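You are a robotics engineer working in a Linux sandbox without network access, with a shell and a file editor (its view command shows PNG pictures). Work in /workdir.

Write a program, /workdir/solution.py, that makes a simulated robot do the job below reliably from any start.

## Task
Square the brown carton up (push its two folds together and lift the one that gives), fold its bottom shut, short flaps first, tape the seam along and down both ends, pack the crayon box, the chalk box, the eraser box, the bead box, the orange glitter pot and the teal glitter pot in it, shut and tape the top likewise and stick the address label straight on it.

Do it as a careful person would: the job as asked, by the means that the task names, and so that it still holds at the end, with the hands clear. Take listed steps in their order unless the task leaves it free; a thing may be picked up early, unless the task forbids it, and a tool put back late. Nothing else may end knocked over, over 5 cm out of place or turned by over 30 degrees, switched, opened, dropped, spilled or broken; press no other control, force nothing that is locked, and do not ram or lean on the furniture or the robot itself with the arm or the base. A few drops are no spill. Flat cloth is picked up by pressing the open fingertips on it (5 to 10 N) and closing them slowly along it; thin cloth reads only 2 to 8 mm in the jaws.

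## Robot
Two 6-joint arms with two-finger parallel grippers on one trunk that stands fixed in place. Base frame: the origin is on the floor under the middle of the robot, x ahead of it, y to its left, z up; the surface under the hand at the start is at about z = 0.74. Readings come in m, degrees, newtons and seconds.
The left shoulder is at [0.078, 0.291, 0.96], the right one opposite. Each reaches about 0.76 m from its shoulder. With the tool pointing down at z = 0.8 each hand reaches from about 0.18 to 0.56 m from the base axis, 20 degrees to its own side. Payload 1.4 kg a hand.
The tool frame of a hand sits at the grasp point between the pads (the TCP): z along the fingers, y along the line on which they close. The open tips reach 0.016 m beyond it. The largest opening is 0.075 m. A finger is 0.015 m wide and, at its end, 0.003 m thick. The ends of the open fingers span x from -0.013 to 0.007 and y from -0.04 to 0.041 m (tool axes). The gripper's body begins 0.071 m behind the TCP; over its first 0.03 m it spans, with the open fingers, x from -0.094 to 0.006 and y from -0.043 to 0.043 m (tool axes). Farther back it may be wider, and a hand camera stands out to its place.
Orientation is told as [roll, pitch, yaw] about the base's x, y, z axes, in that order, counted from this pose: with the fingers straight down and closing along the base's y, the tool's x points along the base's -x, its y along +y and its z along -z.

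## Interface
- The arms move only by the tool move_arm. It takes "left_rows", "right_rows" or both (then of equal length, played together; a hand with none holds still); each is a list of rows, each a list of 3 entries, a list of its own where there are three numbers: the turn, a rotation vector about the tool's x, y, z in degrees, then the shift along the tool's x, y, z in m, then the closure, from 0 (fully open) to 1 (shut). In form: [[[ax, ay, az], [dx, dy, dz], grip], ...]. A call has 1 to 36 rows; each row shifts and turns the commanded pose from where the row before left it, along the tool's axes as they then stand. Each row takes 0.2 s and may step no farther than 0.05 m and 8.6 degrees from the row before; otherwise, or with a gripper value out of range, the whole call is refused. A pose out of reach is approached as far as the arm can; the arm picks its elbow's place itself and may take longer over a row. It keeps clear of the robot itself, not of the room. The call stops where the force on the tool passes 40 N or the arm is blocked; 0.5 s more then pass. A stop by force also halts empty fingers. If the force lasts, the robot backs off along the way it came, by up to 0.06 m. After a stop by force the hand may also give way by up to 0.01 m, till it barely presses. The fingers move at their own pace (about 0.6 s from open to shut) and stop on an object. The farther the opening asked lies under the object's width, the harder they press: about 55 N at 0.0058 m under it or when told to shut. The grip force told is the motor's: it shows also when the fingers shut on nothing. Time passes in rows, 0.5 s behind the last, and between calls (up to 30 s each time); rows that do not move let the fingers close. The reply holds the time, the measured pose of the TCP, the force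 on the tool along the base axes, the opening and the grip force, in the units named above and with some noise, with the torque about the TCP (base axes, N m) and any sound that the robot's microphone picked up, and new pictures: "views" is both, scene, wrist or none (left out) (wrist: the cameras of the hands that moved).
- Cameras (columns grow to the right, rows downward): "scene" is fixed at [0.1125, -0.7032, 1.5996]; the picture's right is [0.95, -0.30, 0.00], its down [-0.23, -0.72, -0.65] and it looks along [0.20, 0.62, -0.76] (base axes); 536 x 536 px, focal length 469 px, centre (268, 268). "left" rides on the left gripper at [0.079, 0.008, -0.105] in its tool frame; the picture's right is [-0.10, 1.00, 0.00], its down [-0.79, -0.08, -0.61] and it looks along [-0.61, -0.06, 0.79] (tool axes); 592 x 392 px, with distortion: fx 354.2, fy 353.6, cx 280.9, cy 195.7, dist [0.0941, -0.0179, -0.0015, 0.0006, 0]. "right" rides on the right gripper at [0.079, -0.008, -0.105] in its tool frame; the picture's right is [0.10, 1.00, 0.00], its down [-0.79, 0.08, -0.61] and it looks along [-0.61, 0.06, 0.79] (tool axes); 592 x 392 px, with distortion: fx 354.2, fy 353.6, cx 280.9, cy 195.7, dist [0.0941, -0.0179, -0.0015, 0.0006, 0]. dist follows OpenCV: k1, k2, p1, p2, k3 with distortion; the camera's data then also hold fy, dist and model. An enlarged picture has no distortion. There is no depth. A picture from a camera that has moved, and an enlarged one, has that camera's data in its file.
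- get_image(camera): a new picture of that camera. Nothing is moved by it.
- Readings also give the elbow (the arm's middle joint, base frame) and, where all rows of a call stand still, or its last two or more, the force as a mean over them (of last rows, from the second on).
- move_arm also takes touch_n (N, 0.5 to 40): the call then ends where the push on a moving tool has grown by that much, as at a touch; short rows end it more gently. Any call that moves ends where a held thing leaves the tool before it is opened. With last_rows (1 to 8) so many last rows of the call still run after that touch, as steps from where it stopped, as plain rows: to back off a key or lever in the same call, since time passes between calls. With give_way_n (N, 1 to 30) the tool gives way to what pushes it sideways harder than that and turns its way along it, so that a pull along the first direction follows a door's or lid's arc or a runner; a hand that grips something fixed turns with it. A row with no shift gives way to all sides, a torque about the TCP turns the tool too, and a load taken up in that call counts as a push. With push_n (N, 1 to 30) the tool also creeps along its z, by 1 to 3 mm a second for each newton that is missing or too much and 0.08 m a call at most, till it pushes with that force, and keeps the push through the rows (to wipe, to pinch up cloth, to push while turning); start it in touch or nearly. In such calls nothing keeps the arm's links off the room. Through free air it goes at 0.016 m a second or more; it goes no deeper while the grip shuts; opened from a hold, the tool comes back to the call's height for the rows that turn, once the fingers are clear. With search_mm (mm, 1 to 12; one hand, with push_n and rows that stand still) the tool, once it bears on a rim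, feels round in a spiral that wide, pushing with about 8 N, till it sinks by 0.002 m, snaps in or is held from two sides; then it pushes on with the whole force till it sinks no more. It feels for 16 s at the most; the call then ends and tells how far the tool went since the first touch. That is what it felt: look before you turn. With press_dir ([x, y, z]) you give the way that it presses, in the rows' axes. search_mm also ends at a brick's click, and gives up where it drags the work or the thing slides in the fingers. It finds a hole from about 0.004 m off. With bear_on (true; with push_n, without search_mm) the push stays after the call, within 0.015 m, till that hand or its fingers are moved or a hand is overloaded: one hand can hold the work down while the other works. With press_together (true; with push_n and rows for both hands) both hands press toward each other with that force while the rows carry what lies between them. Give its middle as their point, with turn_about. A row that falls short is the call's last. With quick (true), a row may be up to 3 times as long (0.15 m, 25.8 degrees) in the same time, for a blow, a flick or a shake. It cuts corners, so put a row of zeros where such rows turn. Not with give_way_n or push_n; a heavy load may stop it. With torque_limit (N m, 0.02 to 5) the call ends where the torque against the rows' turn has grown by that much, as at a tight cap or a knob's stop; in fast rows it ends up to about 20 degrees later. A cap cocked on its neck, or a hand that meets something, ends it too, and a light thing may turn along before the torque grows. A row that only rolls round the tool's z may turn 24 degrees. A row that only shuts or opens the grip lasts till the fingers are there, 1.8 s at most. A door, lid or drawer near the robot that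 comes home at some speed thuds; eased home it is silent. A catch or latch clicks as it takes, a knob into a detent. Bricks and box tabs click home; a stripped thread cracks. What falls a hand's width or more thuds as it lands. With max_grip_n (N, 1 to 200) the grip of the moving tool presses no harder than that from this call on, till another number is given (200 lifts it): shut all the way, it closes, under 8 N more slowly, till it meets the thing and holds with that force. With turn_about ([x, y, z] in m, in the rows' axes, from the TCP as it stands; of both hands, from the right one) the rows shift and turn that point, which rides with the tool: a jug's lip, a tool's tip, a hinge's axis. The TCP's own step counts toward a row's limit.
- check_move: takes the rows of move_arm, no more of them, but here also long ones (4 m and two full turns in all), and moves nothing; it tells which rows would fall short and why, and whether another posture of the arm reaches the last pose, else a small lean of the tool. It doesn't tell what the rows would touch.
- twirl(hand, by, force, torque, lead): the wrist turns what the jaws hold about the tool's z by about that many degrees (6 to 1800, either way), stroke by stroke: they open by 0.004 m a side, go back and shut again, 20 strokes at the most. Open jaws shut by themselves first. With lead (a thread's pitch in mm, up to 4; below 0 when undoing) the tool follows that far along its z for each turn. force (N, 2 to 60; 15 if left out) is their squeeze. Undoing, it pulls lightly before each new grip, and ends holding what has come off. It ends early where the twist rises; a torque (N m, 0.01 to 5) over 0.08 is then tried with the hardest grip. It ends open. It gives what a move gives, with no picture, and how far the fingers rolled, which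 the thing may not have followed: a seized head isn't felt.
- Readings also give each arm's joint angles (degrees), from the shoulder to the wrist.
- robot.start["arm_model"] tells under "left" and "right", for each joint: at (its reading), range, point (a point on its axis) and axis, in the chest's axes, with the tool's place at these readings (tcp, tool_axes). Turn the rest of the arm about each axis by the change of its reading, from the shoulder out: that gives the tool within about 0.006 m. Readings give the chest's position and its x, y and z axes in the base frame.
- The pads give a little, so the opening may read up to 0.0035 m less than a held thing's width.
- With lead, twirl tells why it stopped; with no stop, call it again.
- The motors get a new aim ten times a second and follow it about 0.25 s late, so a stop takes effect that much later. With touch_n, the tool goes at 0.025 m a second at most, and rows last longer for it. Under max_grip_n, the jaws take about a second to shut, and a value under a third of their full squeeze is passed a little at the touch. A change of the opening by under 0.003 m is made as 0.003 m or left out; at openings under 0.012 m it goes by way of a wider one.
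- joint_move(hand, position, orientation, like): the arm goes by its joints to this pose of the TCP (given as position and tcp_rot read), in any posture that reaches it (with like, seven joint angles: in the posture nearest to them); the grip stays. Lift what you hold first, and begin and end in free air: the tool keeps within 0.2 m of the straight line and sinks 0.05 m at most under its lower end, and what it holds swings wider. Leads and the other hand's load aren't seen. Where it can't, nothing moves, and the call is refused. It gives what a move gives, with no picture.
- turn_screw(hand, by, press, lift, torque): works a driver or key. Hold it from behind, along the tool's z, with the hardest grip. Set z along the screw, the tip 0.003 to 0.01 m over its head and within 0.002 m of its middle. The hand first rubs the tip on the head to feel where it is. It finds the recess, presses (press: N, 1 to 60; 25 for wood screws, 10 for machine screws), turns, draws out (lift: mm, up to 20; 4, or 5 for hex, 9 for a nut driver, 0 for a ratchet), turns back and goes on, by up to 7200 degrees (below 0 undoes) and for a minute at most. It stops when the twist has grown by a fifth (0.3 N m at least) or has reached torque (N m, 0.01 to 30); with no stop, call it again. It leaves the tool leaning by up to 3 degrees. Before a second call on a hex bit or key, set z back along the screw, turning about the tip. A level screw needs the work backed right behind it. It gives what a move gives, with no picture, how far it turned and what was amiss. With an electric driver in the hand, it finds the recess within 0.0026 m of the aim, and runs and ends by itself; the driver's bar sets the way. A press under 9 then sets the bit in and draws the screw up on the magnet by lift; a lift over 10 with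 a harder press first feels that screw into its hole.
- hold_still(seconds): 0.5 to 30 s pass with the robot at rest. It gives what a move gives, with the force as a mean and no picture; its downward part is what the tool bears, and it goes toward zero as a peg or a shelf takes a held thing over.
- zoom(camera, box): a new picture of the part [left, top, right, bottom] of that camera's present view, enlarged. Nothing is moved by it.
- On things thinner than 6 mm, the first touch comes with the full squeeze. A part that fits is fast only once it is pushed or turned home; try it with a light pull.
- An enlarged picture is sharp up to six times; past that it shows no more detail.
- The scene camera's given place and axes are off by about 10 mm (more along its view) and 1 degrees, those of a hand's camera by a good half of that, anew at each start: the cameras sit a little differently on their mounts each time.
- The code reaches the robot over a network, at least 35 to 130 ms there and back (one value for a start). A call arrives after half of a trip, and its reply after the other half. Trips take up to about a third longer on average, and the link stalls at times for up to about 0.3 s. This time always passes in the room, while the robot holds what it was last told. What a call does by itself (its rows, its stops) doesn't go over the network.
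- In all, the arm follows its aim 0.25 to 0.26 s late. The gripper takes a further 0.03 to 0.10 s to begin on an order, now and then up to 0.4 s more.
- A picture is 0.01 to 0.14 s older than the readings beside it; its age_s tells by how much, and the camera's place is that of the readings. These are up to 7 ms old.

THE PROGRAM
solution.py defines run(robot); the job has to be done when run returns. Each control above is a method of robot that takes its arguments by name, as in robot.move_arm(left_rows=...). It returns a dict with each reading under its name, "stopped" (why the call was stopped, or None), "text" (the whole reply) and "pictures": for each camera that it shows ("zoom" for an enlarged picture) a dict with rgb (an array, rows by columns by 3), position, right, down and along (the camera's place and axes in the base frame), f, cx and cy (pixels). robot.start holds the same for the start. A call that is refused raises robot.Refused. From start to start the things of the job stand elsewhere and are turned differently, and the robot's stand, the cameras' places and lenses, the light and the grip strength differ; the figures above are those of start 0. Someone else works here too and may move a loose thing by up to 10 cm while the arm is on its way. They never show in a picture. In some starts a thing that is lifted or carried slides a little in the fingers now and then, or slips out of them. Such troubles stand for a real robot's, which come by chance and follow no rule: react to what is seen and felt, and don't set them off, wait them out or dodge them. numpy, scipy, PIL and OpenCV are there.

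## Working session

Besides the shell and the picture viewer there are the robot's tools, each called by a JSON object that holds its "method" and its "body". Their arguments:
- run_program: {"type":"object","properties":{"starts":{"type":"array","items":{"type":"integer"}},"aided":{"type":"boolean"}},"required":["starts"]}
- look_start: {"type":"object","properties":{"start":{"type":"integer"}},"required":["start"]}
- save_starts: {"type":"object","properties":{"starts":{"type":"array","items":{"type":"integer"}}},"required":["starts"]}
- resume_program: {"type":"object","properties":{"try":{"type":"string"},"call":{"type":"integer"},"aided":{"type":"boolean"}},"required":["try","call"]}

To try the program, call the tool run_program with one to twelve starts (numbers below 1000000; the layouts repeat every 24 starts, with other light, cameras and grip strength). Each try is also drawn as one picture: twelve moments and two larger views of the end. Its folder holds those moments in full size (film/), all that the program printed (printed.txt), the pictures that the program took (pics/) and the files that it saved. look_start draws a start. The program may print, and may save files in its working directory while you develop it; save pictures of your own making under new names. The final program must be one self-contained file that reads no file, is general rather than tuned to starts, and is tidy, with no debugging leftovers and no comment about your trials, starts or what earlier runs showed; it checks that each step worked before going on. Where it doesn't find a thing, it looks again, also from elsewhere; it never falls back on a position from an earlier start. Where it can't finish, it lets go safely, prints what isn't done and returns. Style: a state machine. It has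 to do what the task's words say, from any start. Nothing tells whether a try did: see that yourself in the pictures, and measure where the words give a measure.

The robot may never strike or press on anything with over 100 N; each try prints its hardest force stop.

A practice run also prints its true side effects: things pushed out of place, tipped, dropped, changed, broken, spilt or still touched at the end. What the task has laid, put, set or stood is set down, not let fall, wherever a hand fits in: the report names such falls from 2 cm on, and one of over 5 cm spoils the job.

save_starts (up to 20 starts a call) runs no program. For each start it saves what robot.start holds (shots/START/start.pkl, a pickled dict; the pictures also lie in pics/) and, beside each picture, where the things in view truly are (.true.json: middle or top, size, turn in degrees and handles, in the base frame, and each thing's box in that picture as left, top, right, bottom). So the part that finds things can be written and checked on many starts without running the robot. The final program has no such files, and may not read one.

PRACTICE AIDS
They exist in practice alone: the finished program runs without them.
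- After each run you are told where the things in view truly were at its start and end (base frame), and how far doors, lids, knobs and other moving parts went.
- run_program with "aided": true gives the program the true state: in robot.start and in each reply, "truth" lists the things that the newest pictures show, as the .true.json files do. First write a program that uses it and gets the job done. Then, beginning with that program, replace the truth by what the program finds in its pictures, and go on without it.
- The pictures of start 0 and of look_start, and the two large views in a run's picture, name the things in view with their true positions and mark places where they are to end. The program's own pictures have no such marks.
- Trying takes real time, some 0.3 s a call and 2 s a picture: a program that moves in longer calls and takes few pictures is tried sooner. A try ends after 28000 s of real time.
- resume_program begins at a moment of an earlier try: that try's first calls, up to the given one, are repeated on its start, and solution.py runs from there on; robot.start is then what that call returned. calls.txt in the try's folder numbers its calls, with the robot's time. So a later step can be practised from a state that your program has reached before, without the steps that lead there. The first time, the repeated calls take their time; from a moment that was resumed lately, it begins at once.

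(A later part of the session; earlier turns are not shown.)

```bash
cd /workdir && cat src/c_cam.py; cat dev/off.py | head -60
```

```text
# ---------------------------------------------------------------- pictures

TABLE_GREEN = vec(115, 150, 122)
TABLE_MIDDLE = vec((.39, -.45), (.72, -.45), (.72, .5), (.39, .5))


class Camera:
    """A picture with the pose and the lens of the camera that took it."""

    def __init__(self, picture):
        self.rgb = np.asarray(picture["rgb"], np.float32)
        turn = np.column_stack([picture["right"], picture["down"], picture["along"]])
        self.pose = Pose(np.array(picture["position"], float), Rotation.from_matrix(turn).as_matrix())
        self.f = vec(picture["f"], picture.get("fy", picture["f"]))
        self.c = vec(picture["cx"], picture["cy"]) - 0.5
        self.dist = np.array(picture.get("dist", np.zeros(5)), float)
        self.clear = np.ones(self.rgb.shape[:2], np.uint8)

    def placed(self, pose):
        other = object.__new__(Camera)
        other.__dict__.update(self.__dict__, pose=pose)
        return other

    def bend(self, n):
        k1, k2, p1, p2, k3 = self.dist
        x, y = n[..., 0], n[..., 1]
        r2 = np.minimum(x * x + y * y, 2.0)
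        k = 1 + r2 * (k1 + r2 * (k2 + r2 * k3))
        return np.stack([x * k + 2 * p1 * x * y + p2 * (r2 + 2 * x * x),
                         y * k + p1 * (r2 + 2 * y * y) + 2 * p2 * x * y], -1)

    def project(self, points):
        local = self.pose.local(points)
        return self.bend(local[..., :2] / np.maximum(local[..., 2:], 1e-3)) * self.f + self.c

    def rays(self, pixels):
        goal = (np.asarray(pixels, float) - self.c) / self.f
        n = goal.copy()
        for _ in range(6):
            n += goal - self.bend(n)
        return np.concatenate([n, np.ones_like(n[..., :1])], -1) @ self.pose.R.T

    def at_height(self, pixels, z):
        d = self.rays(pixels)
        return self.pose.p + d * ((z - self.pose.p[2]) / d[..., 2:])

    def shows(self, pixels, border=2):
        rows, columns = self.rgb.shape[:2]
        u, v = pixels[..., 0], pixels[..., 1]
        return (u > border) & (u < columns - 1 - border) & (v > border) & (v < rows - 1 - border)

    def sample(self, pixels, image=None):
        image = np.asarray(self.rgb if image is None else image, np.float32)
        grid = np.clip(pixels, -1e4, 1e4).astype(np.float32)
        flat = grid.ndim == 2
        grid = grid[None] if flat else grid
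        values = cv2.remap(image, grid[..., 0], grid[..., 1], cv2.INTER_LINEAR,
                           borderMode=cv2.BORDER_REPLICATE)
        return values[0] if flat else values

    def smooth(self, sigma=0.7):
        return cv2.GaussianBlur(self.rgb, (0, 0), sigma)

    def hide(self, middles, radii):
        """Mark what these balls cover as unseen."""
        depths = self.pose.local(middles)[:, 2]
        for pixel, depth, radius in zip(self.project(middles), depths, radii):
            if depth > radius + .025:
                cv2.circle(self.clear, (int(pixel[0]), int(pixel[1])), int(self.f[0] * radius / depth), 0, -1)

    def within(self, corners):
        """Which pixels look into an outline on the table."""
        rows, columns = self.clear.shape
        pixels = np.stack(np.meshgrid(np.arange(1.5, columns, 4), np.arange(1.5, rows, 4)), -1)
        within = (inside(corners, self.at_height(pixels, TABLE)) > 0) & (self.rays(pixels)[..., 2] < 0)
        return cv2.resize(within.astype(np.uint8), (columns, rows), interpolation=cv2.INTER_NEAREST) > 0

    def confine(self, corners):
        """Mark what lies beyond an outline on the table as unseen."""
        self.clear &= self.within(corners)
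        return self

    def colours(self, points):
        """The colours at points, and which of them are seen."""
        pixels = self.project(points)
        seen = self.shows(pixels) & (self.pose.local(points)[..., 2] > .02) & (self.sample(pixels, self.clear) > .5)
        return self.sample(pixels, self.smooth(.6)), seen


def hsv(rgb):
    """Hue in degrees, saturation from 0 to 1 and value from 0 to 255."""
    pixels = np.asarray(rgb, np.float32)
    converted = cv2.cvtColor(pixels.reshape(1, -1, 3), cv2.COLOR_RGB2HSV).reshape(pixels.shape)
    return converted[..., 0], converted[..., 1], converted[..., 2]


def coloured(rgb, hues, saturations, values=(0, 999)):
    h, s, v = hsv(rgb)
    return (((h - hues[0]) % 360 <= hues[1] - hues[0]) & (s >= saturations[0]) & (s <= saturations[1])
            & (v >= values[0]) & (v <= values[1]))


def is_table(rgb):
    return coloured(rgb, (100, 170), (.11, .45), (35, 999))


def is_board(rgb):
    return coloured(rgb, (20, 46), (.25, .56), (110, 999))


def colour_gains(camera, corners, before=None):
    """The gains that give the table its usual green within an outline. Those from before stay where too little of it shows."""
    table = coloured(camera.rgb, (98, 178), (.13, .4), (70, 999)) & camera.within(corners)
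    if table.mean() < (.01 if before is None else .08):
        return before
    gains = TABLE_GREEN / np.median(camera.rgb[table], 0)
    return gains if before is None or table.mean() > .35 or np.ptp(np.log(gains / before)) < .12 else before


def grid(low, high, step, z):
    """Points on a level plane: rows run along x, columns along y."""
    x, y = np.meshgrid(np.arange(low[0], high[0], step), np.arange(low[1], high[1], step), indexing="ij")
    return np.stack([x, y, np.full_like(x, z)], -1)


Edges = namedtuple("Edges", "points pixels normals")


def find_edges(camera, points, along, outward, reach, judge):
    """Where a model's edge points really lie in a picture, sought across the edge.

    `judge(inner, near_inner, near_outer, outer)` gets the colours on both sides of each place and
    rates it. Returns which points were found, their pixels and the edges' normals in the picture.
    """
    pixels = camera.project(points)
    tangents = camera.project(points + along * 1e-3) - pixels
    normals = tangents[:, ::-1] * vec(-1, 1) / (np.linalg.norm(tangents, axis=1, keepdims=True) + 1e-9)
    normals *= np.sign(((camera.project(points + outward * 1e-3) - pixels) * normals).sum(1))[:, None]
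    offsets = np.arange(-reach - 4, reach + 4.01, 0.5)
    spots = pixels[:, None] + offsets[None, :, None] * normals[:, None]
    colours = camera.sample(spots, camera.smooth())
    rating = judge(colours[:, :-16], colours[:, 7:-9], colours[:, 9:-7], colours[:, 16:])
    rating = np.where(camera.shows(spots[:, 8:-8], 5), rating, 0)
    rows = np.arange(len(points))
    best = rating.argmax(1)
    found = (rating[rows, best] > 0) & (best > 0) & (best < rating.shape[1] - 1)
    best = np.clip(best, 1, rating.shape[1] - 2)
    a, b, c = (rating[rows, best + k] for k in (-1, 0, 1))
    between = np.clip(.5 * (a - c) / np.minimum(a - 2 * b + c, -1e-6), -.5, .5)
    return found, pixels + (offsets[8:-8][best] + .5 * between)[:, None] * normals, normals


def edge_misfit(camera, edges, frame=BASE):
    return ((camera.project(frame @ edges.points) - edges.pixels) * edges.normals).sum(1)


def strokes(segments):
    """Points, directions and outward directions along segments (start, end, outward, count)."""
    points = np.vstack([np.linspace(a, b, n) for a, b, _, n in segments])
    along = np.vstack([[unit(np.subtract(b, a))] * n for a, b, _, n in segments])
    return points, along, np.vstack([[out] * n for _, _, out, n in segments]).astype(float)

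import sys,json,glob,pickle; sys.path.insert(0,'/workdir/tmp')
from lib import *
np.set_printoptions(precision=3, suppress=True, linewidth=200)
class FakeRobot:
    def __init__(s,n=12): s.start=pickle.load(open('/workdir/shots/%d/start.pkl'%n,'rb'))
def fake_body():
    b=Body(FakeRobot())
    for h,a in b.arms.items(): a.q=a.aim=a.angles(b.parks[h])
    return b
def truth(n):
    T={}
    for f in sorted(glob.glob('/workdir/shots/%d/pics/*.true.json'%n)):
        j=json.load(open(f))
        for t in (j['things'] if isinstance(j,dict) else j): T[t['name']]=t
    return T
def log(*a): print(*a)
def ints(v): return '(' + ','.join('%d' % round(x) for x in v) + ')'
import lib; lib.log=log
def why(b,h,poses,obstacles=(),width=None):
    out=[]
    for P in poses:
        q=b.arms[h].angles(P); m,r=b.arms[h].balls(q[None],width); s='j%s:%.0f'%(ints(q),room_in_joints(q))
        if len(obstacles):
            d=np.array([distance_to(o,m[0])-r for o in obstacles]); k=np.unravel_index(d.argmin(),d.shape); s+=' o%d b%d %.0f'%(k[0],k[1],1000*d.min())
        out.append(s)
    print('   ',' | '.join(out))
lib.ints=ints; lib.dbg=lib.arms=lambda *a,**k: None
EDGE={0:.18,1:.25,2:.20,3:.26,4:.33,5:.31,6:.30,7:.29,8:.27,9:.26,10:.27,11:.34,12:.24,13:.20,14:.30,15:.31,16:.22,17:.38,18:.31,19:.19,20:.30,21:.30,22:.2,23:.21}
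def work_spot_of(n):
    x=float(np.clip(.47,EDGE[n]+.125,max(EDGE[n]+.30,.45))); return x,-.05-.5*max(x-.47,0),-38
def flat_truth(T):
    if 'brown carton' in T: t=T['brown carton']; return level(*t['centre'][:2],TABLE,t['yaw'])@level(.0732,0,0,0)
    t=T['brown carton back wall']; return level(*t['centre'][:2],TABLE,heading(t['axis'])+90)@level(-.0765,0,0,0)
import zlib
def _unpack(o):
    if isinstance(o, dict): return {k: _unpack(v) for k, v in o.items()}
    if isinstance(o, list): return [_unpack(v) for v in o]
    if isinstance(o, tuple):
        if o[0] == '__nt__': return getattr(lib,o[1])(*_unpack(o[2]))
        if o[0] == '__t__': return tuple(_unpack(o[1]))
        x = object.__new__(getattr(lib,o[1])); x.__dict__.update(_unpack(o[2])); return x
    return o
def load_job(path):
    calls, packed, truth = pickle.loads(zlib.decompress(open(glob.glob('/workdir/runs/'+path+'*')[0],'rb').read()))
    job=_unpack(packed); b=job.eyes.body=job.body; b.left,b.right=b.arms['left'],b.arms['right']; b.parks={h:b.parking(h) for h in HANDS}; return job
```

```bash
cd /workdir && ls runs/158_start271/pics/*.png | sed -n '16,44p' | xargs -n1 basename | tr '\n' ' '; P=runs/158_start271/pics; python3 dev/mont.py tmp/m.png 6 .42 $(ls $P/*.png | sed -n '17,40p')
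```

```text
040_zoom.png 044_left.png 048_left.png 051_left.png 055_left.png 058_left.png 062_left.png 066_left.png 069_left.png 073_left.png 076_left.png 080_left.png 086_right.png 089_right.png 092_right.png 096_right.png 099_right.png 103_right.png 106_right.png 109_right.png 113_right.png 116_right.png 120_right.png 122_zoom.png 123_zoom.png 124_zoom.png 125_zoom.png 126_zoom.png 127_zoom.png 
```

View /workdir/tmp/m.png

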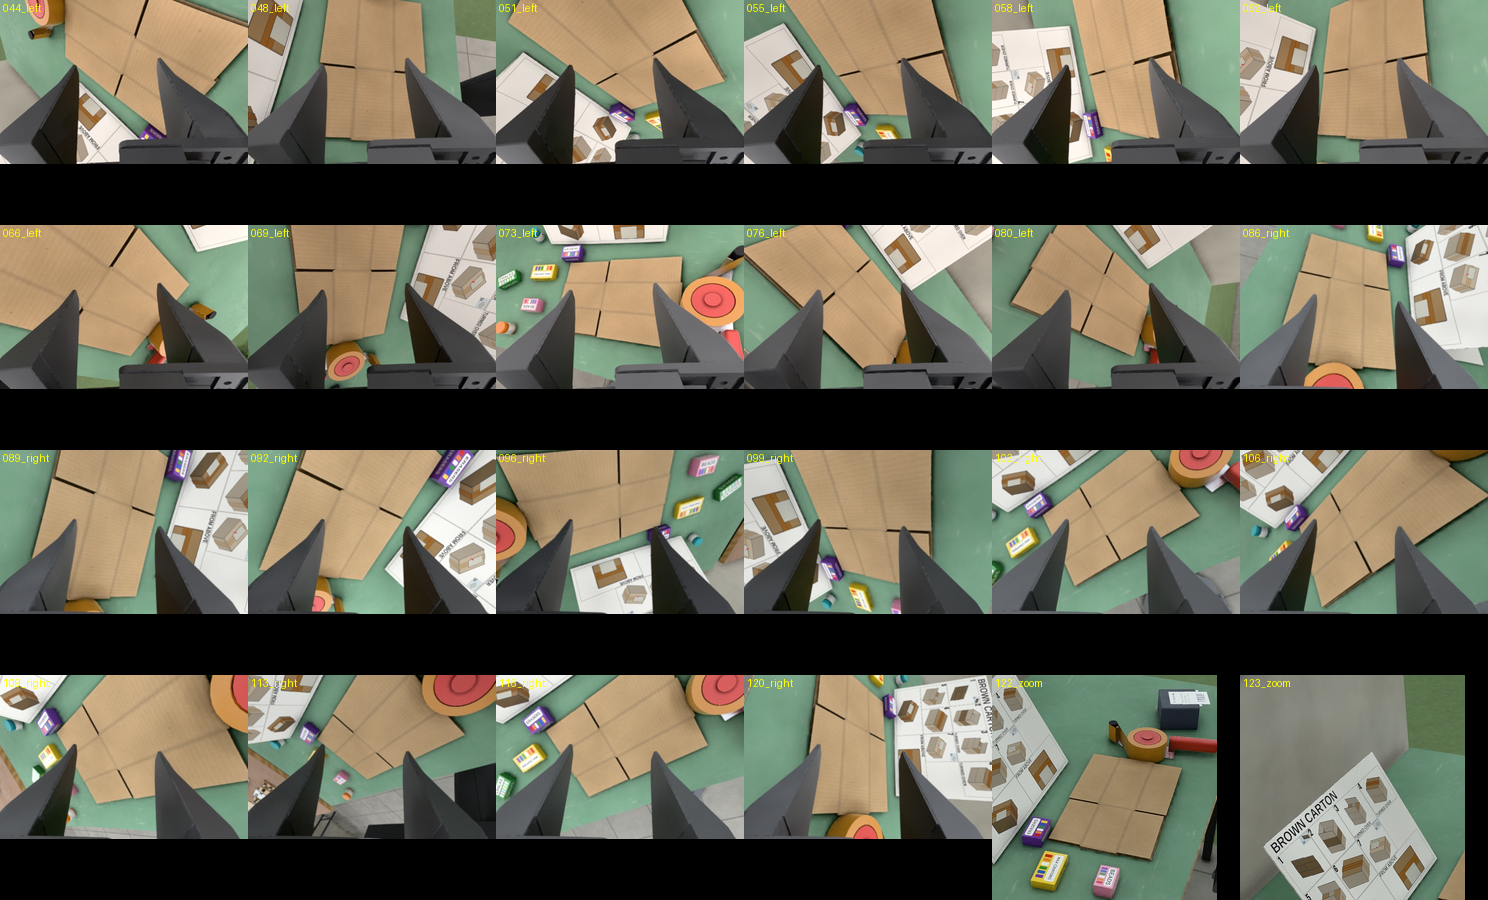

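```bash
cd /workdir && cat src/d_body.py
```

```text
# ---------------------------------------------------------------- moving and looking

STAND = block(BASE, (-.16, -.44, .5), (.16, .44, .935))
MAST = block(BASE, (-.16, -.05, .8), (-.03, .05, 1.7))
CLUTTER = block(BASE, (.15, -1, .5), (1.2, 1, .80))
PARKING = {"left": (55, 75, 95, 115), "right": (-77, -95, -115)}
TABLE_TOP = block(BASE, (.15, -1, .5), (1.2, 1, TABLE))
HAND_ROOM, STAND_ROOM, FREE_AIR = .025, .016, .022
FREE = np.zeros(3)
SIGHT = unit(vec(0, -.15, 1))
ATTITUDES = np.array([pointing(toward, tilt, roll) for toward in range(-120, 121, 20) for tilt in (12, 24, 36, 48, 60, 72)
                      for roll in range(-180, 180, 30)])


def crowding(rooms, enough=18):
    """The cost of the poses on a way (last axis) that have less than enough room."""
    return (np.maximum(enough - rooms, 0) ** 2).sum(-1)


def smoothest(rooms, costs=0.0):
    """One attitude for each row of rooms, with room in each and little turning between them."""
    turns = np.degrees(np.arccos(np.clip((np.einsum("aij,bij->ab", ATTITUDES, ATTITUDES) - 1) / 2, -1, 1)))
    total, choices = 30 * ATTITUDES[:, 2, 2], []
    for cost in crowding(rooms[:, :, None]) + costs:
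        steps = total + .04 * turns ** 2
        choices.append(steps.argmin(1))
        total = steps.min(1) + cost
    chosen = [total.argmin()]
    for choice in choices[:0:-1]:
        chosen.insert(0, choice[chosen[0]])
    log("  attitudes", ints([r[c] for r, c in zip(rooms, chosen)]), ints(100 * ATTITUDES[chosen[0], :, 2]), ints(100 * ATTITUDES[chosen[-1], :, 2]))
    return ATTITUDES[chosen]


class Body:
    """Both arms and the cameras, worked in true coordinates."""

    def __init__(self, robot):
        self.robot = robot
        self.arms = {hand: Arm(hand, robot.start) for hand in HANDS}
        self.left, self.right = self.arms["left"], self.arms["right"]
        self.scene = Camera(robot.start["pictures"]["scene"])
        self.scene_error = BASE
        self.table = TABLE_MIDDLE
        self.gains = {name: colour_gains(Camera(picture), self.table) for name, picture in robot.start["pictures"].items()}
        self.things, self.heard = {}, ""
        self.random = np.random.default_rng(1)
        self.parks = {hand: self.parking(hand) for hand in HANDS}

    def parking(self, hand):
        """The pose beside the robot in which an arm hides least of the work from the scene camera."""
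        arm = self.arms[hand]
        points = np.vstack([grid(*area).reshape(-1, 3) for area in (
            ((.25, -.45), (.75, .55), .04, TABLE), ((.28, -.2), (.64, .22), .03, TABLE), ((.36, -.17), (.58, .07), .03, .93))])
        poses = {toward: Pose(arm.foot + vec(.31 * cos(toward), .31 * sin(toward), .031), rot(Z, toward - 15 * SIDE[hand]) @ DOWN)
                 for toward in PARKING[hand]}
        return poses[min(poses, key=lambda toward: self.hidden(hand, arm.angles(poses[toward]), points) + .0004 * abs(toward))]

    def hidden(self, hand, q, points):
        """The part of these points that an arm hides from the scene camera."""
        eye = self.scene.pose.p
        middles, radii = self.arms[hand].balls(q[None])
        return (np.linalg.norm(np.cross(unit(points - eye)[:, None], middles[0] - eye), axis=-1) < radii).any(1).mean()

    def read(self, reply):
        for arm in self.arms.values():
            arm.read(reply)
        self.heard += "".join(re.findall("heard:.*", reply["text"]))
        return reply

    def other(self, hand):
        return self.right if hand == "left" else self.left

    def play(self, paths, **options):
        """Run rows of (motor angles, grip, force) for one or both hands.

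        Each joint is told a little more than wanted, to make up for its friction."""
        count = max(len(path) for path in paths.values())
        commands = {hand: [] for hand in paths}
        for hand, path in paths.items():
            arm = self.arms[hand]
            aim, lead = arm.aim, arm.lead
            for q, grip, force in list(path) + [path[-1]] * (count - len(path)):
                pushed = np.clip(lead + 4 * (q - aim), np.minimum(lead, -FRICTION), np.maximum(lead, FRICTION))
                aim, lead, bias = q, pushed, arm.bias_for(q, force)
                p, R, _, _ = chain(hand, np.clip(aim + lead + bias, LIMITS[:, 0] + .5, LIMITS[:, 1] - .5))
                commands[hand].append((Pose(p[0], R[0]), grip, aim, lead, bias, force))
        steps, origins = {hand: [] for hand in paths}, []
        for k in range(count):
            spans = {hand: (commands[hand][k - 1][0] if k else self.arms[hand].sent, commands[hand][k][0])
                     for hand in paths}
            parts = int(max(max(norm(b.p - a.p) / .0495, norm(rotvec(a.R.T @ b.R)) / 8.5)
                            for a, b in spans.values())) + 1
            origins += [k] * parts
            for hand, (a, b) in spans.items():
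                steps[hand] += [(a.toward(b, (n + 1) / parts),) + commands[hand][k][1:] for n in range(parts)]
        for first in range(0, len(origins), 36):
            stopped = self.send({hand: rows[first:first + 36] for hand, rows in steps.items()}, options)
            if stopped:
                harmless = re.search(r"row (\d+).*(the held thing left|short by 0\.0[01])", stopped)
                if not harmless or any(self.arms[hand].held and self.arms[hand].width < .01 for hand in paths):
                    raise Trouble(stopped[:100])
                done = origins[min(first + int(harmless[1]), len(origins)) - 1] + ("short" in harmless[2])
                if done < count:
                    self.play({hand: path[min(done, len(path) - 1):] for hand, path in paths.items()}, **options)
                return

    def send(self, steps, options):
        """One call of the robot; gives the reason if it ended early."""
        arguments = dict(options)
        for hand, rows in steps.items():
            arm = self.arms[hand]
            arguments[hand + "_rows"] = []
            for pose, arm.grip, arm.aim, arm.lead, arm.bias, arm.force in rows:
                step = arm.sent.inverse() @ pose
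                arguments[hand + "_rows"].append([rotvec(step.R).tolist(), step.p.tolist(), float(arm.grip)])
                arm.sent = pose
        reply = self.read(self.robot.move_arm(**arguments))
        stopped = reply["stopped"] or next((line for line in reply["text"].splitlines() if "out of reach" in line), None)
        if stopped:
            self.left.astray = self.right.astray = True
            for hand in steps:
                arm = self.arms[hand]
                arm.sent, arm.aim, arm.force = read_pose(reply, hand), arm.q, np.zeros(3)
                arm.lead = arm.bias = np.zeros(6)
        return stopped

    def move(self, left=None, right=None, speed=.15, spin=35, **options):
        """Take the hands through poses in straight lines, in step with each other.

        An entry is a pose, a grip, a force to press with, or a tuple of these."""
        ways = {hand: way if isinstance(way, list) else [way]
                for hand, way in (("left", left), ("right", right)) if way is not None}
        paths = {hand: [] for hand in ways}
        now = {hand: [self.arms[hand].aimed, self.arms[hand].grip, self.arms[hand].force] for hand in ways}
        for k in range(max(len(way) for way in ways.values())):
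            goals = {hand: list(now[hand]) for hand in ways}
            for hand, way in ways.items():
                entry = way[min(k, len(way) - 1)]
                for part in entry if type(entry) is tuple else [entry]:
                    goals[hand][0 if isinstance(part, Pose) else 1 + np.ndim(part)] = part
            rows = int(max(max(norm(goals[hand][0].p - now[hand][0].p) / speed,
                               norm(rotvec(now[hand][0].R.T @ goals[hand][0].R)) / spin,
                               norm(goals[hand][2] - now[hand][2]) / 12)
                           for hand in ways) * 5 - 1e-3) + 1
            for hand, (goal, grip, force) in goals.items():
                start, _, before = now[hand]
                paths[hand] += [(start.toward(goal, part), grip, before + part * (force - before))
                                for part in np.arange(1, rows + 1) / rows]
            now = goals
        self.play({hand: list(self.arms[hand].in_joints(path)) for hand, path in paths.items()}, **options)

    def settle(self, *hands, within=.0015, tries=3):
        """In free air, work off what friction and load have left of the way."""
        for _ in range(tries):
            paths = {}
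            for arm in (self.arms[hand] for hand in hands):
                pose, aimed = arm.pose, arm.aimed
                if norm(pose.p - aimed.p) + .002 * norm(rotvec(pose.R.T @ aimed.R)) > within + .001:
                    short = arm.aim - arm.q + WIND_UP * arm.strain
                    way = np.sign(short)
                    enough = np.maximum(way * arm.lead + np.abs(short), np.minimum(
                        .85 * FRICTION, way * arm.strain + 1.7 * FRICTION))
                    arm.lead = np.where(np.abs(short) > .12, way * np.minimum(enough, 4 + arm.weight), arm.lead)
                    paths[arm.hand] = [(arm.aim, arm.grip, arm.force)] * 2
            if not paths:
                return
            self.play(paths)

    def bear(self, hand, way, along=vec(1, 1, 1)):
        """Go through (pose, force) steps against something that yields, pressing harder where the hand lags along these axes."""
        more = np.zeros(3)
        for pose, force in way:
            self.move(**{hand: (pose, force + more)}, speed=.06)
            more = more + .7 * along * self.arms[hand].wanting; arms("bear", [hand])
            more *= min(1, 5 / (norm(more) + 1e-9))

    def drag(self, lefts, rights, force):
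        """Press a thing on the table with both hands and lead it through poses, pulling harder where they lag."""
        pulls = np.zeros((2, 3))
        for poses in [*zip(lefts, rights), (lefts[-1], rights[-1])]:
            self.move(*((pose, pull - force * Z) for pose, pull in zip(poses, pulls)), speed=.05, spin=20); arms("drag")
            pulls = (pulls + .5 * vec(self.left.wanting, self.right.wanting) * vec(1, 1, 0)).clip(-3, 3)

    def clamp(self, lefts, rights, force):
        """Lead a thing between the two hands' fingertips through poses, as long as it stays between them.

        They press along the line between them as it is at each step, or else the soft arms would skew."""
        span = norm(lefts[0] @ TIP - rights[0] @ TIP)
        for left, right in zip([lefts[0], *lefts], [rights[0], *rights]):
            axis = unit(self.left.tip - self.right.tip)
            self.move((left, -force * axis), (right, force * axis), speed=.05, spin=20); arms("clamp")
            if norm(self.left.tip - self.right.tip) < span - .022:
                return

    def shove(self, lefts, rights, pushes):
        """Push a thing through poses with a fingertip of each hand, ever harder while they lag."""
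        forces = np.full((2, 1), 1.5)
        for k in [*range(1, len(lefts)), *[-1] * 12]:
            self.move(*zip((lefts[k], rights[k]), forces * pushes[k]), speed=.05, spin=20); arms("shove %s" % forces.ravel().round(1))
            lags = -dot(vec(self.left.lag, self.right.lag), pushes[k])
            if k < 0 and lags.sum() < .002:
                return
            forces = (forces + 130 * lags[:, None]).clip(0, 8)

    def shut(self, hand, force=200):
        """Close the jaws with at most this force, and wait until they are at rest."""
        for _ in range(4):
            before = self.arms[hand].width
            self.move(**{hand: [1] * 3}, max_grip_n=force)
            if before - self.arms[hand].width < .001:
                return

    def wait(self, seconds):
        self.read(self.robot.hold_still(seconds=seconds))

    def clearance(self, hand, q, obstacles, partner=None, width=None, touched=(), force=FREE):
        """For each row of motor angles, the least distance of the arm and its load from things.

        Only the fingertips may meet what is `touched`; `partner` is the other arm's motor angles."""
        arm, other = self.arms[hand], self.other(hand)
        middles, radii = arm.balls(q, width)
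        gaps = [(distance_to(box, middles) - radii).min(1) for box in obstacles]
        gaps += [np.delete(distance_to(box, middles) - radii, TIP_BALLS, 1).min(1) + .004 for box in touched]
        slim = np.minimum(radii, .022)
        slim[HAND_BALLS] += STAND_ROOM
        gaps += [(distance_to(box, middles[:, 4:]) - slim[4:]).min(1) for box in (STAND, MAST)]
        own = np.linalg.norm(middles[:, LINKS:, None] - middles[:, None, :3], axis=-1)
        gaps.append((own - radii[LINKS:, None] - radii[:3]).min((1, 2)) - .04)
        if partner is not None:
            mine, my_radii = arm.claim(q, middles, radii, force)
            theirs, their_radii = other.claim(partner, *other.balls(partner), other.force)
            apart = np.linalg.norm(mine[:, :, None] - theirs[0], axis=-1)
            gaps.append((apart - my_radii[:, None] - their_radii).min((1, 2)) - HAND_ROOM)
        return np.min(gaps, 0)

    def ease(self, hand, poses, obstacles=(), **more):
        """For a stack of poses: the room at each, in degrees or millimetres, whichever is less."""
        q = self.arms[hand].angles(poses)
        room = room_in_joints(q)
        hopeful = room > -5
        if hopeful.any():
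            room[hopeful] = np.minimum(room[hopeful], 1000 * self.clearance(hand, q[hopeful], obstacles, **more) + 5)
        return room

    def easiest(self, hand, ways, obstacles=(), **more):
        """For ways of equally many poses: the least room on each."""
        poses = stack([pose for way in ways for pose in way])
        return self.ease(hand, poses, obstacles, **more).reshape(len(ways), -1).min(1)

    def rooms(self, hand, points, obstacles, touched):
        """The room for shut fingertips at each point (rows) in each attitude; `touched` has a list for each point."""
        return np.array([self.ease(hand, tip_at(point, ATTITUDES), obstacles, width=0, touched=there)
                         for point, there in zip(points, touched)])

    def attitude(self, hand, points, obstacles, touched, partners, tilt=90, force=FREE):
        """The tool axes with the most room for shut fingertips at these points, wherever the other arm is.

        They lean by more than `tilt` only if there is hardly any room otherwise."""
        rooms = self.rooms(hand, points, obstacles, touched)
        chosen = np.argsort(-np.min(rooms, 0))[:250]
        rooms = [room[chosen] for room in rooms] + [
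            self.ease(hand, tip_at(point, ATTITUDES[chosen]), width=0, partner=q, force=force)
            for q in partners for point in points[1:]]
        rise = ATTITUDES[chosen, 2, 2]
        best = np.argmin(crowding(np.transpose(rooms)) + 30 * rise + 900 * (rise > -cos(tilt)))
        log("  attitude", hand, ints(np.array(rooms)[:, best]), ints(100 * ATTITUDES[chosen[best], :, 2]))
        return ATTITUDES[chosen[best]]

    def hulls(self, but=None):
        return [getattr(thing, "hull", thing) for name, thing in self.things.items() if name != but]

    @property
    def outlines(self):
        """What a hand in free air keeps away from."""
        return [CLUTTER, *self.hulls()]

    @property
    def surroundings(self):
        """All things but the carton."""
        return self.hulls(but="carton")

    @property
    def solids(self):
        """The same in detail, for a hand that is in among it."""
        return [TABLE_TOP, *(part for thing in self.things.values() for part in getattr(thing, "panels", [thing]))]

    def way_out(self, hand, q, width=None):
        """Motor angles of a short straight way from these angles into free air."""
        arm, more = self.arms[hand], dict(partner=self.other(hand).q, width=width)
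        if self.clearance(hand, q[None], self.outlines, **more)[0] > FREE_AIR:
            return q[None]
        pose, count = arm.pose_at(q), 1500
        mix, scatter, length = self.random.uniform((0, 0, .015), (1, 1, .2), (count, 3)).T[:, :, None]
        shift = length * unit(mix * Z - (1 - mix) * pose.R[:, 2] + .5 * scatter * self.random.normal(size=(count, 3)))
        turn = 2.5 * length * scatter * self.random.normal(size=(count, 3))

        def angles(chosen, parts):
            R = Rotation.from_rotvec((turn[chosen, None] * parts[:, None] ** 2).reshape(-1, 3)).as_matrix()
            tips = pose @ TIP + (shift[chosen, None] * parts[:, None]).reshape(-1, 3)
            return arm.angles(tip_at(tips, R @ pose.R))

        least_room = min(3.0, room_in_joints(q))
        ends = angles(np.arange(count), np.ones(1))
        lack = np.maximum(FREE_AIR - self.clearance(hand, ends, self.outlines, **more),
                          .01 * (least_room - room_in_joints(ends))).clip(0)
        cost = length[:, 0] + .1 * np.linalg.norm(turn, axis=1) + 20 * lack
        chosen, parts = np.argsort(cost)[:160], np.linspace(0, 1, 11)
        ways = angles(chosen, parts)
        gaps = self.clearance(hand, ways, self.solids, **more).reshape(len(chosen), -1)
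        wanted = np.minimum(.015, gaps[:, :1] + .25 * length[chosen] * parts)
        lack = np.maximum(wanted - gaps, .01 * (least_room - room_in_joints(ways).reshape(gaps.shape))).max(1)
        best = np.argmin(cost[chosen] + 20 * lack)
        if lack[best] > .004 or cost[chosen[best]] > .25: log("way_out", hand, "lack %.3f cost %.2f start %.3f" % (lack[best], cost[chosen[best]], gaps[0, 0]))
        return ways.reshape(len(chosen), -1, 6)[best]

    def route(self, hand, start, goal, width=None):
        """Motor angles of a way through free air: straight, or by one or two stops."""
        more = dict(obstacles=self.outlines, partner=self.other(hand).q, width=width)
        ends = np.array([start, goal])
        at_ends = self.clearance(hand, ends, **more) - .003
        room = min(3.0, *room_in_joints(ends))

        def shortfall(stops):
            q = np.vstack([np.linspace(a, b, int(np.abs(b - a).max() / 2.5) + 2) for a, b in zip(stops, stops[1:])])
            wanted = np.minimum(.03, (at_ends + .0007 * np.abs(q[:, None] - ends).max(-1)).min(1))
            return max((wanted - self.clearance(hand, q, **more)).max(), .01 * (room - room_in_joints(q).min()))

        ways = [[start, goal]]
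        for k in range(400):
            spread = vec(20, 22, 22, 25, 18, 10) * (.2 + k / 200)
            parts = [self.random.uniform(.15, .85)] if k % 2 else [.15, .85]
            lifted = spread * (self.random.normal(size=6) - vec(0, .7, .2, .3, 0, 0))
            ways.append([start] + [start + part * (goal - start) + lifted
                                   + .4 * spread * self.random.normal(size=6) for part in parts] + [goal])
        ways.sort(key=lambda stops: sum(norm((b - a) * vec(2, 2, 2, 1, 1, .5)) for a, b in zip(stops, stops[1:])))
        best, least = None, np.inf
        for k in range(1200):
            stops = ways[k] if k < len(ways) else [start, *(
                stop + 5 * self.random.normal(size=6) for stop in (best if len(best) > 2 else ways[1])[1:-1]), goal]
            lack = shortfall(stops)
            if lack < least:
                best, least = stops, lack
            if least <= .00001 * k:
                return best
        raise Trouble(f"no free way for the {hand} arm")

    def leave(self, hand):
        """Draw the hand out from among things."""
        self.follow(hand, [(self.way_out(hand, self.arms[hand].aim), .45, self.arms[hand].grip)])

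    def regain(self, hand):
        """Rows are steps from the commanded pose, which is only roughly known after a stop. So name it outright."""
        arm = self.arms[hand]
        self.leave(hand)
        turn = Rotation.from_matrix(arm.sent.R @ DOWN).as_euler("xyz", degrees=True)
        with suppress(self.robot.Refused):
            reply = self.robot.joint_move(hand=hand, position=arm.sent.p.tolist(), orientation=turn.tolist(), like=arm.joints)
            arm.astray = bool(self.read(reply)["stopped"])

    def travel(self, hand, pose, grip=None, pace=1.0):
        """Go to a pose through free air, round whatever is in the way."""
        arm = self.arms[hand]
        if arm.astray:
            self.regain(hand)
        goal = arm.angles(pose)
        if room_in_joints(goal) < -3:
            raise Trouble(f"the {hand} arm cannot reach")
        width = None if grip is None else WIDEST * (1 - grip)
        out, into = self.way_out(hand, arm.aim), self.way_out(hand, goal, width)[::-1]
        across = self.route(hand, out[-1], into[0], None if grip is None else max(width, arm.width))
        grip = arm.grip if grip is None else grip
        self.follow(hand, [(out, .45, arm.grip), (np.array(across), pace, grip), (into, .45, grip)])

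    def follow(self, hand, legs):
        """Run legs of (stops, pace, grip), straight in the motors' angles from stop to stop."""
        path = []
        for stops, pace, grip in legs:
            if len(stops) < 2:
                continue
            q = np.vstack([np.linspace(a, b, 12, endpoint=False) for a, b in zip(stops, stops[1:])] + [stops[-1]])
            p, R, _, _ = chain(hand, q)
            turns = Rotation.from_matrix(R[:-1].transpose(0, 2, 1) @ R[1:]).magnitude()
            rows = np.max([np.linalg.norm(np.diff(p, axis=0), axis=1) / .042, np.degrees(turns) / 7.5,
                           np.abs(np.diff(q, axis=0)).max(1) / 11], 0) / pace
            rows = np.r_[0, np.cumsum(rows)]
            times = np.r_[np.linspace(0, rows[-1], int(rows[-1]) + 2)[1:], rows[-1]]
            path += [(vec(*(np.interp(t, rows, joint) for joint in q.T)), grip, FREE) for t in times]
        if path:
            self.play({hand: path})

    def approach(self, hand, pose, grip=None, back=.05):
        """Travel to where a straight run along the fingers leads to the pose."""
        self.travel(hand, drawn_back(pose, back), grip)
        self.settle(hand)

    def park(self, *hands):
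        for hand in hands:
            if norm(self.arms[hand].aimed.p - self.parks[hand].p) > .03:
                self.travel(hand, self.parks[hand])

    def eye(self, hand):
        """The true pose of a hand's camera in the tool's axes."""
        arm = self.arms[hand]
        return Pose(arm.mount.p + arm.errors[16:19], from_rotvec(arm.errors[19:22]) @ arm.mount.R)

    def picture(self, name, box=None):
        """A picture, or an enlarged part of one, in the table's usual colours and with the camera's true pose."""
        if box is None:
            camera = Camera(self.robot.get_image(camera=name)["pictures"][name])
        else:
            camera = Camera(self.robot.zoom(camera=name, box=[int(side) for side in box])["pictures"]["zoom"])
        camera.pose = self.scene_error @ camera.pose if name == "scene" else self.arms[name].pose @ self.eye(name)
        self.gains[name] = colour_gains(camera, self.table, self.gains[name])
        if self.gains[name] is not None:
            camera.rgb = camera.rgb * self.gains[name].astype(np.float32)
        for arm in self.arms.values():
            middles, radii = arm.balls(arm.q[None])
            camera.hide(middles[0], radii)
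        return camera

    def look(self, around, size=.25):
        """The scene camera's picture, enlarged round a point."""
        seen = self.scene.placed(self.scene_error @ self.scene.pose)
        rows, columns = seen.clear.shape
        half = min(seen.f[0] * size / norm(around - seen.pose.p), rows / 2 - 1)
        u, v = np.clip(seen.project(around), half, vec(columns, rows) - half - 1)
        return self.picture("scene", (u - half, v - half, u + half, v + half))

    def overview(self):
        """The scene camera's whole picture at twice its size, pieced together from four."""
        v, u = (side // 2 for side in self.scene.clear.shape)
        pieces = [[self.picture("scene", (left, top, left + u, top + v)) for left in (0, u)] for top in (0, v)]
        camera = pieces[0][0]
        camera.rgb, camera.clear = (np.vstack([np.hstack([getattr(piece, part) for piece in row]) for row in pieces])
                                    for part in ("rgb", "clear"))
        return camera

    def viewpoint(self, hand, target, distance, R):
        """The tool pose with these axes whose camera has the target over the fingertips."""
        return Pose(target - R @ (self.eye(hand) @ (distance * SIGHT)), R)

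    def lookout(self, hand, target, distance, side=Z, keen=300):
        """The tool pose from which a hand's camera sees a target, from as near and as much from one side as the arm easily gets."""
        arm, views = self.arms[hand], []
        for farther in (0, .25, .5, .8):
            poses = self.viewpoint(hand, target, distance * (1 + farther), ATTITUDES)
            rooms = self.ease(hand, poses, self.outlines, partner=self.other(hand).q)
            costs = (crowding(rooms[:, None], 28) + keen * ATTITUDES @ self.eye(hand).R @ SIGHT @ unit(side)
                     + .15 * np.abs(arm.angles(poses) - arm.aim).sum(1) + 500 * farther)
            views.append((costs.min(), Pose(poses.p[costs.argmin()], poses.R[costs.argmin()])))
        return min(views, key=lambda view: view[0])[1]

    def view(self, hand, target, distance=.28, side=Z, keen=300):
        self.travel(hand, self.lookout(hand, target, distance, side, keen), 0)
        self.wait(.5)
        return self.picture(hand)

    @property
    def idle(self):
        """The hands that neither hold nor press anything."""
        return [hand for hand, arm in self.arms.items() if arm.held is None and not arm.pinching and not arm.force.any()]

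    def unblock(self, points):
        """Park the idle hands that hide some of these points from the scene camera."""
        for hand in self.idle:
            if self.hidden(hand, self.arms[hand].q, points) > .08:
                self.park(hand)
```

```bash
cd /workdir && cat src/*.py > tmp/lib.py && cd dev && cat > t300.py <<'E'
from off import *
import os
job=load_job('158_start271/ck_0031'); b=job.body; flat=job.flat
print(flat.p, flat.yaw, b.gains)
P='/workdir/runs/158_start271/pics/'
def cam(n):
    j=json.load(open(P+n+'.json')); j['rgb']=cv2.imread(P+n+'.png')[...,::-1]; return Camera(j)
ims=[]
for f in sorted(glob.glob(P+'*.png'))[16:44]:
    n=os.path.basename(f)[:-4]; c=cam(n); name=n[4:].replace('zoom','scene')
    g=colour_gains(c,b.table,b.gains[name]); c.rgb=c.rgb*g.astype(np.float32)
    e=aligned_on_flat(c,flat); print(n,np.round(g,2),None if e is None else len(e.points), len(flat_edges(c,flat,45,False).points))
    im=np.clip(c.rgb,0,255).astype(np.uint8)[...,::-1].copy()
    for p in c.project(flat@FLAT_RIM[0]): cv2.circle(im,(int(p[0]),int(p[1])),3,(255,0,255),-1)
    cv2.imwrite('/workdir/tmp/c_%s.png'%n,im)
E
python3 t300.py
```

```text
[0.544 0.042 0.74 ] -89.18694027216075 {'scene': array([1.211, 1.136, 1.119]), 'right': array([1.018, 0.98 , 0.968]), 'left': array([0.95 , 0.974, 0.961])}
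044_left [0.92 0.93 0.92] 50 29
048_left [1.06 1.09 1.08] 43 28
051_left [0.93 0.96 0.95] 58 27
055_left [1.01 1.03 1.03] 25 24
058_left [0.86 0.87 0.86] 28 28
062_left [0.91 0.92 0.9 ] 56 37
066_left [0.88 0.9  0.89] 43 29
069_left [1.11 1.11 1.11] 49 31
073_left [0.91 0.93 0.92] 68 40
076_left [0.95 0.97 0.95] 43 26
080_left [1.04 1.05 1.03] 71 42
086_right [0.95 0.92 0.9 ] 73 51
089_right [0.99 0.97 0.94] 56 37
092_right [0.95 0.93 0.9 ] 59 41
096_right [1.07 1.05 1.03] 60 42
099_right [1.07 1.05 1.02] 49 37
103_right [1.03 1.   0.97] 74 51
106_right [1.07 1.04 1.01] 55 30
109_right [0.93 0.92 0.89] 65 43
113_right [1.08 1.06 1.03] 75 51
116_right [0.98 0.96 0.93] 73 49
120_right [0.98 0.96 0.93] 57 41
122_zoom [1.21 1.15 1.13] None 33
123_zoom [1.2  1.14 1.12] None 2
124_zoom [1.16 1.1  1.08] None 11
125_zoom [1.32 1.23 1.23] None 7
126_zoom [1.21 1.14 1.12] None 4
127_zoom [1.21 1.15 1.13] None 36
```

```bash
cd /workdir && python3 dev/mont.py tmp/m.png 2 1.0 tmp/c_127_zoom.png tmp/c_122_zoom.png; grep -n "def flat" -A32 src/g7_see.py | head -70
```

```text
369:    def flat(self, guess=None):
370-        """The frame of the flat carton: near a guess, or anywhere on the table."""
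371-        body = self.body
372-        flat = guess and flat_from_edges([body.look(guess.p, .28)], guess)
373-        for camera in () if flat else self.overviews():
374-            flat = spot_flat(camera)
375-            close = flat and (body.look(flat.p, .28) if near(camera.pose, body.scene.pose, .1, 10) else camera)
376-            flat = flat and facing_of_flat(close, flat)
377-            flat = flat and (flat_from_edges([close], flat) or flat)
378-            if flat:
379-                break
380-        if not flat:
381-            raise Trouble("the flat carton is not to be seen")
382-        body.things["carton"] = moved(FLAT, flat); seen("flat", flat, [])
383-        return flat
384-
385-    def glance(self, guess, hand, **doubt):
386-        """The carton as the scene camera and a hand's camera show it just now; the guess if they do not."""
387-        cameras = [self.body.picture(hand), self.body.look(guess.pose.p + .03 * Z, .26)]
388-        fit = locate_carton(cameras, guess, spread=.011, turn=4, **doubt); seen("carton", fit, cameras, guess, doubt)
389-        self.body.things["carton"] = fit.found if fit.own > .6 and fit.contrast > 1.2 else guess
390-        return self.body.things["carton"]
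391-
392-    def carton(self, guesses, views=1, **doubt):
393-        """The carton as it is now, from the best of these guesses and at least so many views; None if it is like none."""
394-        body, guess = self.body, guesses[0]
395-        points = panel_corners(guess).reshape(-1, 3)
396-        body.things["carton"] = guess
397-        body.unblock(points)
398-        cameras = [body.look(points.mean(0), .26)]
399-        for hand in [None] + body.idle[::-1]:
400-            if hand:
401-                cameras.append(body.view(hand, guess.pose.p, .38, guess.pose.R @ vec(-SIDE[hand], 0, 1)))
```

View /workdir/tmp/m.png

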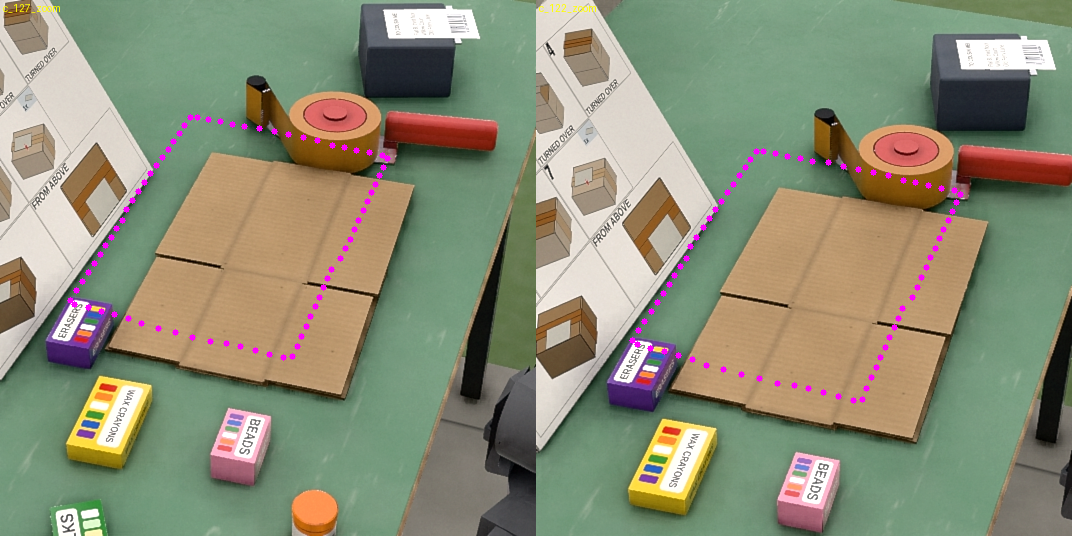

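```bash
cd /workdir/dev && cat > t301.py <<'E'
from off import *
job=load_job('158_start271/ck_0031'); b=job.body; flat=job.flat
P='/workdir/runs/158_start271/pics/'
def cam(n):
    j=json.load(open(P+n+'.json')); j['rgb']=cv2.imread(P+n+'.png')[...,::-1]; c=Camera(j); g=colour_gains(c,b.table,b.gains['scene']); c.rgb=c.rgb*g.astype(np.float32); return c
for n in ('013_zoom','127_zoom','000_scene'):
    c=cam(n); f=spot_flat(c); print(n, c.pose.p, f and (f.p,f.yaw))
    if f:
        for fr in (f, f@level(0,0,0,180)):
            for r in (24,45):
                e=aligned_on_flat(c,fr,r); print('  ',r,None if e is None else (len(e.points), int((np.abs(e.points[:, 0] + .03) < .004).sum())))
        im=np.clip(c.rgb,0,255).astype(np.uint8)[...,::-1].copy()
        for p in c.project(f@FLAT_RIM[0]): cv2.circle(im,(int(p[0]),int(p[1])),2,(255,0,255),-1)
        for fr in (f, f@level(0,0,0,180)):
          for p in c.project(fr@FLAT_SLITS[0]): cv2.circle(im,(int(p[0]),int(p[1])),1,(255,0,0),-1)
        cv2.imwrite('/workdir/tmp/c_%s.png'%n,im)
E
python3 t301.py; cd ..; python3 dev/mont.py tmp/m.png 2 1.0 tmp/c_013_zoom.png tmp/c_127_zoom.png; grep -n "def overviews" -A16 src/g7_see.py
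```

```text
013_zoom [0.17  1.078 1.612] (array([0.49, 0.09, 0.74]), 92.99999999988255)
   24 (48, 0)
   45 (48, 0)
   24 None
   45 None
127_zoom [0.17  1.078 1.612] (array([0.49, 0.09, 0.74]), 92.99999999988255)
   24 (48, 0)
   45 (48, 0)
   24 None
   45 None
000_scene [0.17  1.078 1.612] (array([0.49, 0.09, 0.74]), 95.99999999988007)
   24 (51, 1)
   45 (52, 2)
   24 (73, 20)
   45 (73, 20)
316:    def overviews(self):
317-        """Pictures of the table: from the scene camera, and then from hands that are free to look round."""
318-        body = self.body
319-        body.park(*body.idle)
320-        camera = body.overview()
321-        if body.table is TABLE_MIDDLE:
322-            body.table = table_top(camera)
323-        yield camera.confine(body.table)
324-        for hand, x, y in self.LOOKOUTS:
325-            if hand in body.idle:
326-                camera = body.view(hand, vec(x, y, TABLE), .4)
327-                body.park(hand)
328-                yield camera.confine(body.table)
329-
330-    def seek(self, *names):
331-        """Look for things all over the table; give the names of those that were not found."""
332-        missing = list(names)
```

View /workdir/tmp/m.png

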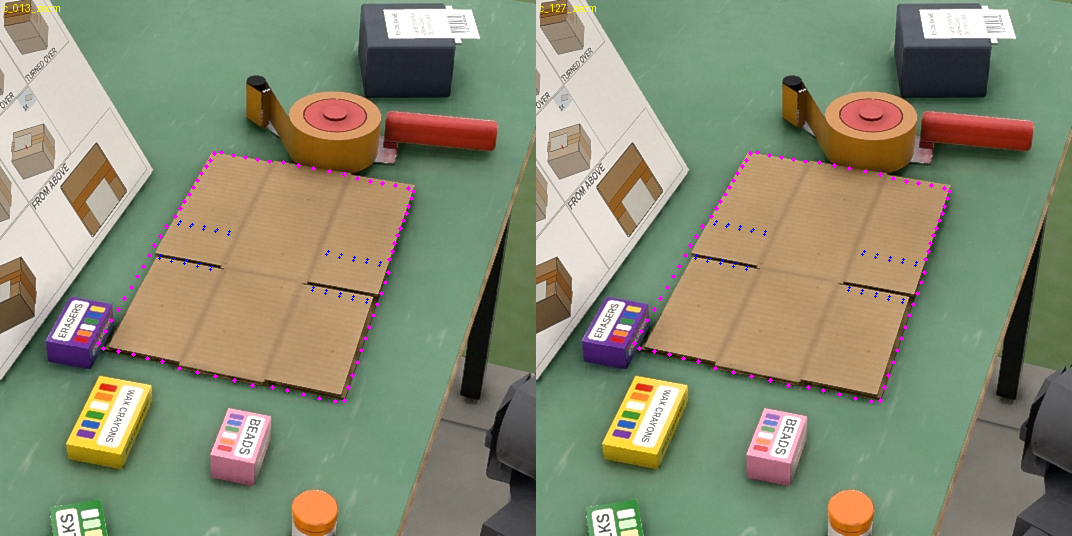

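```bash
cd /workdir/dev && cat >> t301.py <<'E'
c=cam('013_zoom'); f=spot_flat(c)@level(0,0,0,180)
def varied(x): return c.placed(Pose(c.pose.p + x[:3] * .01, from_rotvec(x[3:] * 4) @ c.pose.R))
x=np.zeros(6)
for reach in (24,12,12,6,3,3):
    e=flat_edges(varied(x),f,reach,slits=reach<7)
    x = least_squares(lambda x: np.r_[edge_misfit(varied(x), e, f), x * reach / 12], x, loss="soft_l1", f_scale=max(reach / 8, .4)).x
    m=edge_misfit(varied(x),e,f); print(reach,len(m),np.median(abs(m)),x)
for p,v in zip(e.points,m): print(ints(1000*p[:2]),'%.1f'%v,end='; ')
E
python3 t301.py | tail -8
```

```text
   45 (73, 20)
24 65 0.720805757743266 [ 0.311  3.696 -0.871 -0.216 -0.238 -0.305]
12 67 0.5901975621319178 [ 0.667  4.11  -1.067 -0.261 -0.207 -0.333]
12 66 0.4819156467053115 [ 0.636  4.119 -1.007 -0.259 -0.202 -0.327]
6 86 0.7213113845102088 [ 0.628  4.127 -1.298 -0.272 -0.221 -0.335]
3 87 0.7760778286236976 [ 0.687  4.214 -1.474 -0.29  -0.228 -0.345]
3 87 0.7453789633189101 [ 0.513  4.168 -1.731 -0.306 -0.247 -0.332]
(-172,117) -0.7; (-143,117) -1.2; (-128,117) -0.6; (-113,117) -1.1; (-99,117) -0.8; (-84,117) -0.8; (-69,117) -0.5; (-55,117) -0.2; (-40,117) 0.1; (-20,121) 0.2; (-3,121) 0.3; (15,121) 0.3; (32,121) 0.7; (50,121) 0.5; (67,121) 0.8; (85,121) 1.1; (102,121) 0.9; (120,121) 1.4; (137,121) 1.3; (155,121) 1.4; (172,121) 1.6; (-176,52) -0.2; (-176,66) -0.2; (-176,81) -0.6; (-176,96) -0.1; (-176,110) -0.1; (176,54) 0.3; (176,69) 0.2; (176,84) 0.1; (176,99) 0.2; (176,114) 0.2; (180,36) 0.3; (-172,-117) -0.3; (-157,-117) 0.0; (-143,-117) -0.6; (-128,-117) -0.9; (-113,-117) -0.9; (-99,-117) -1.1; (-84,-117) -1.3; (-69,-117) -1.8; (-55,-117) -1.9; (-40,-117) -1.8; (-20,-121) 2.2; (-3,-121) 2.1; (15,-121) 2.0; (32,-121) 1.7; (50,-121) 1.6; (67,-121) 1.6; (85,-121) 1.3;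 (102,-121) 1.2; (120,-121) 1.2; (137,-121) 0.9; (155,-121) 0.9; (172,-121) 0.7; (-176,-52) -0.7; (-176,-66) -1.1; (-176,-81) -0.7; (-176,-96) -1.2; (-176,-110) -1.3; (176,-69) 0.4; (176,-84) 0.4; (176,-99) 0.3; (176,-114) 0.1; (-180,-36) -1.1; (-180,-18) -1.1; (-180,0) -1.1; (-180,36) -0.6; (-33,54) -0.9; (-33,68) -0.7; (-33,82) -0.9; (-33,96) -1.0; (-33,110) -0.8; (-28,54) 0.7; (-28,68) 0.8; (-28,82) 0.7; (-28,96) 0.9; (-28,110) 0.9; (-33,-54) -0.4; (-33,-68) -0.7; (-33,-82) -0.5; (-33,-96) -0.7; (-33,-110) -0.4; (-28,-54) 0.4; (-28,-68) 0.7; (-28,-82) 0.5; (-28,-96) 0.6; (-28,-110) 0.5; 
```

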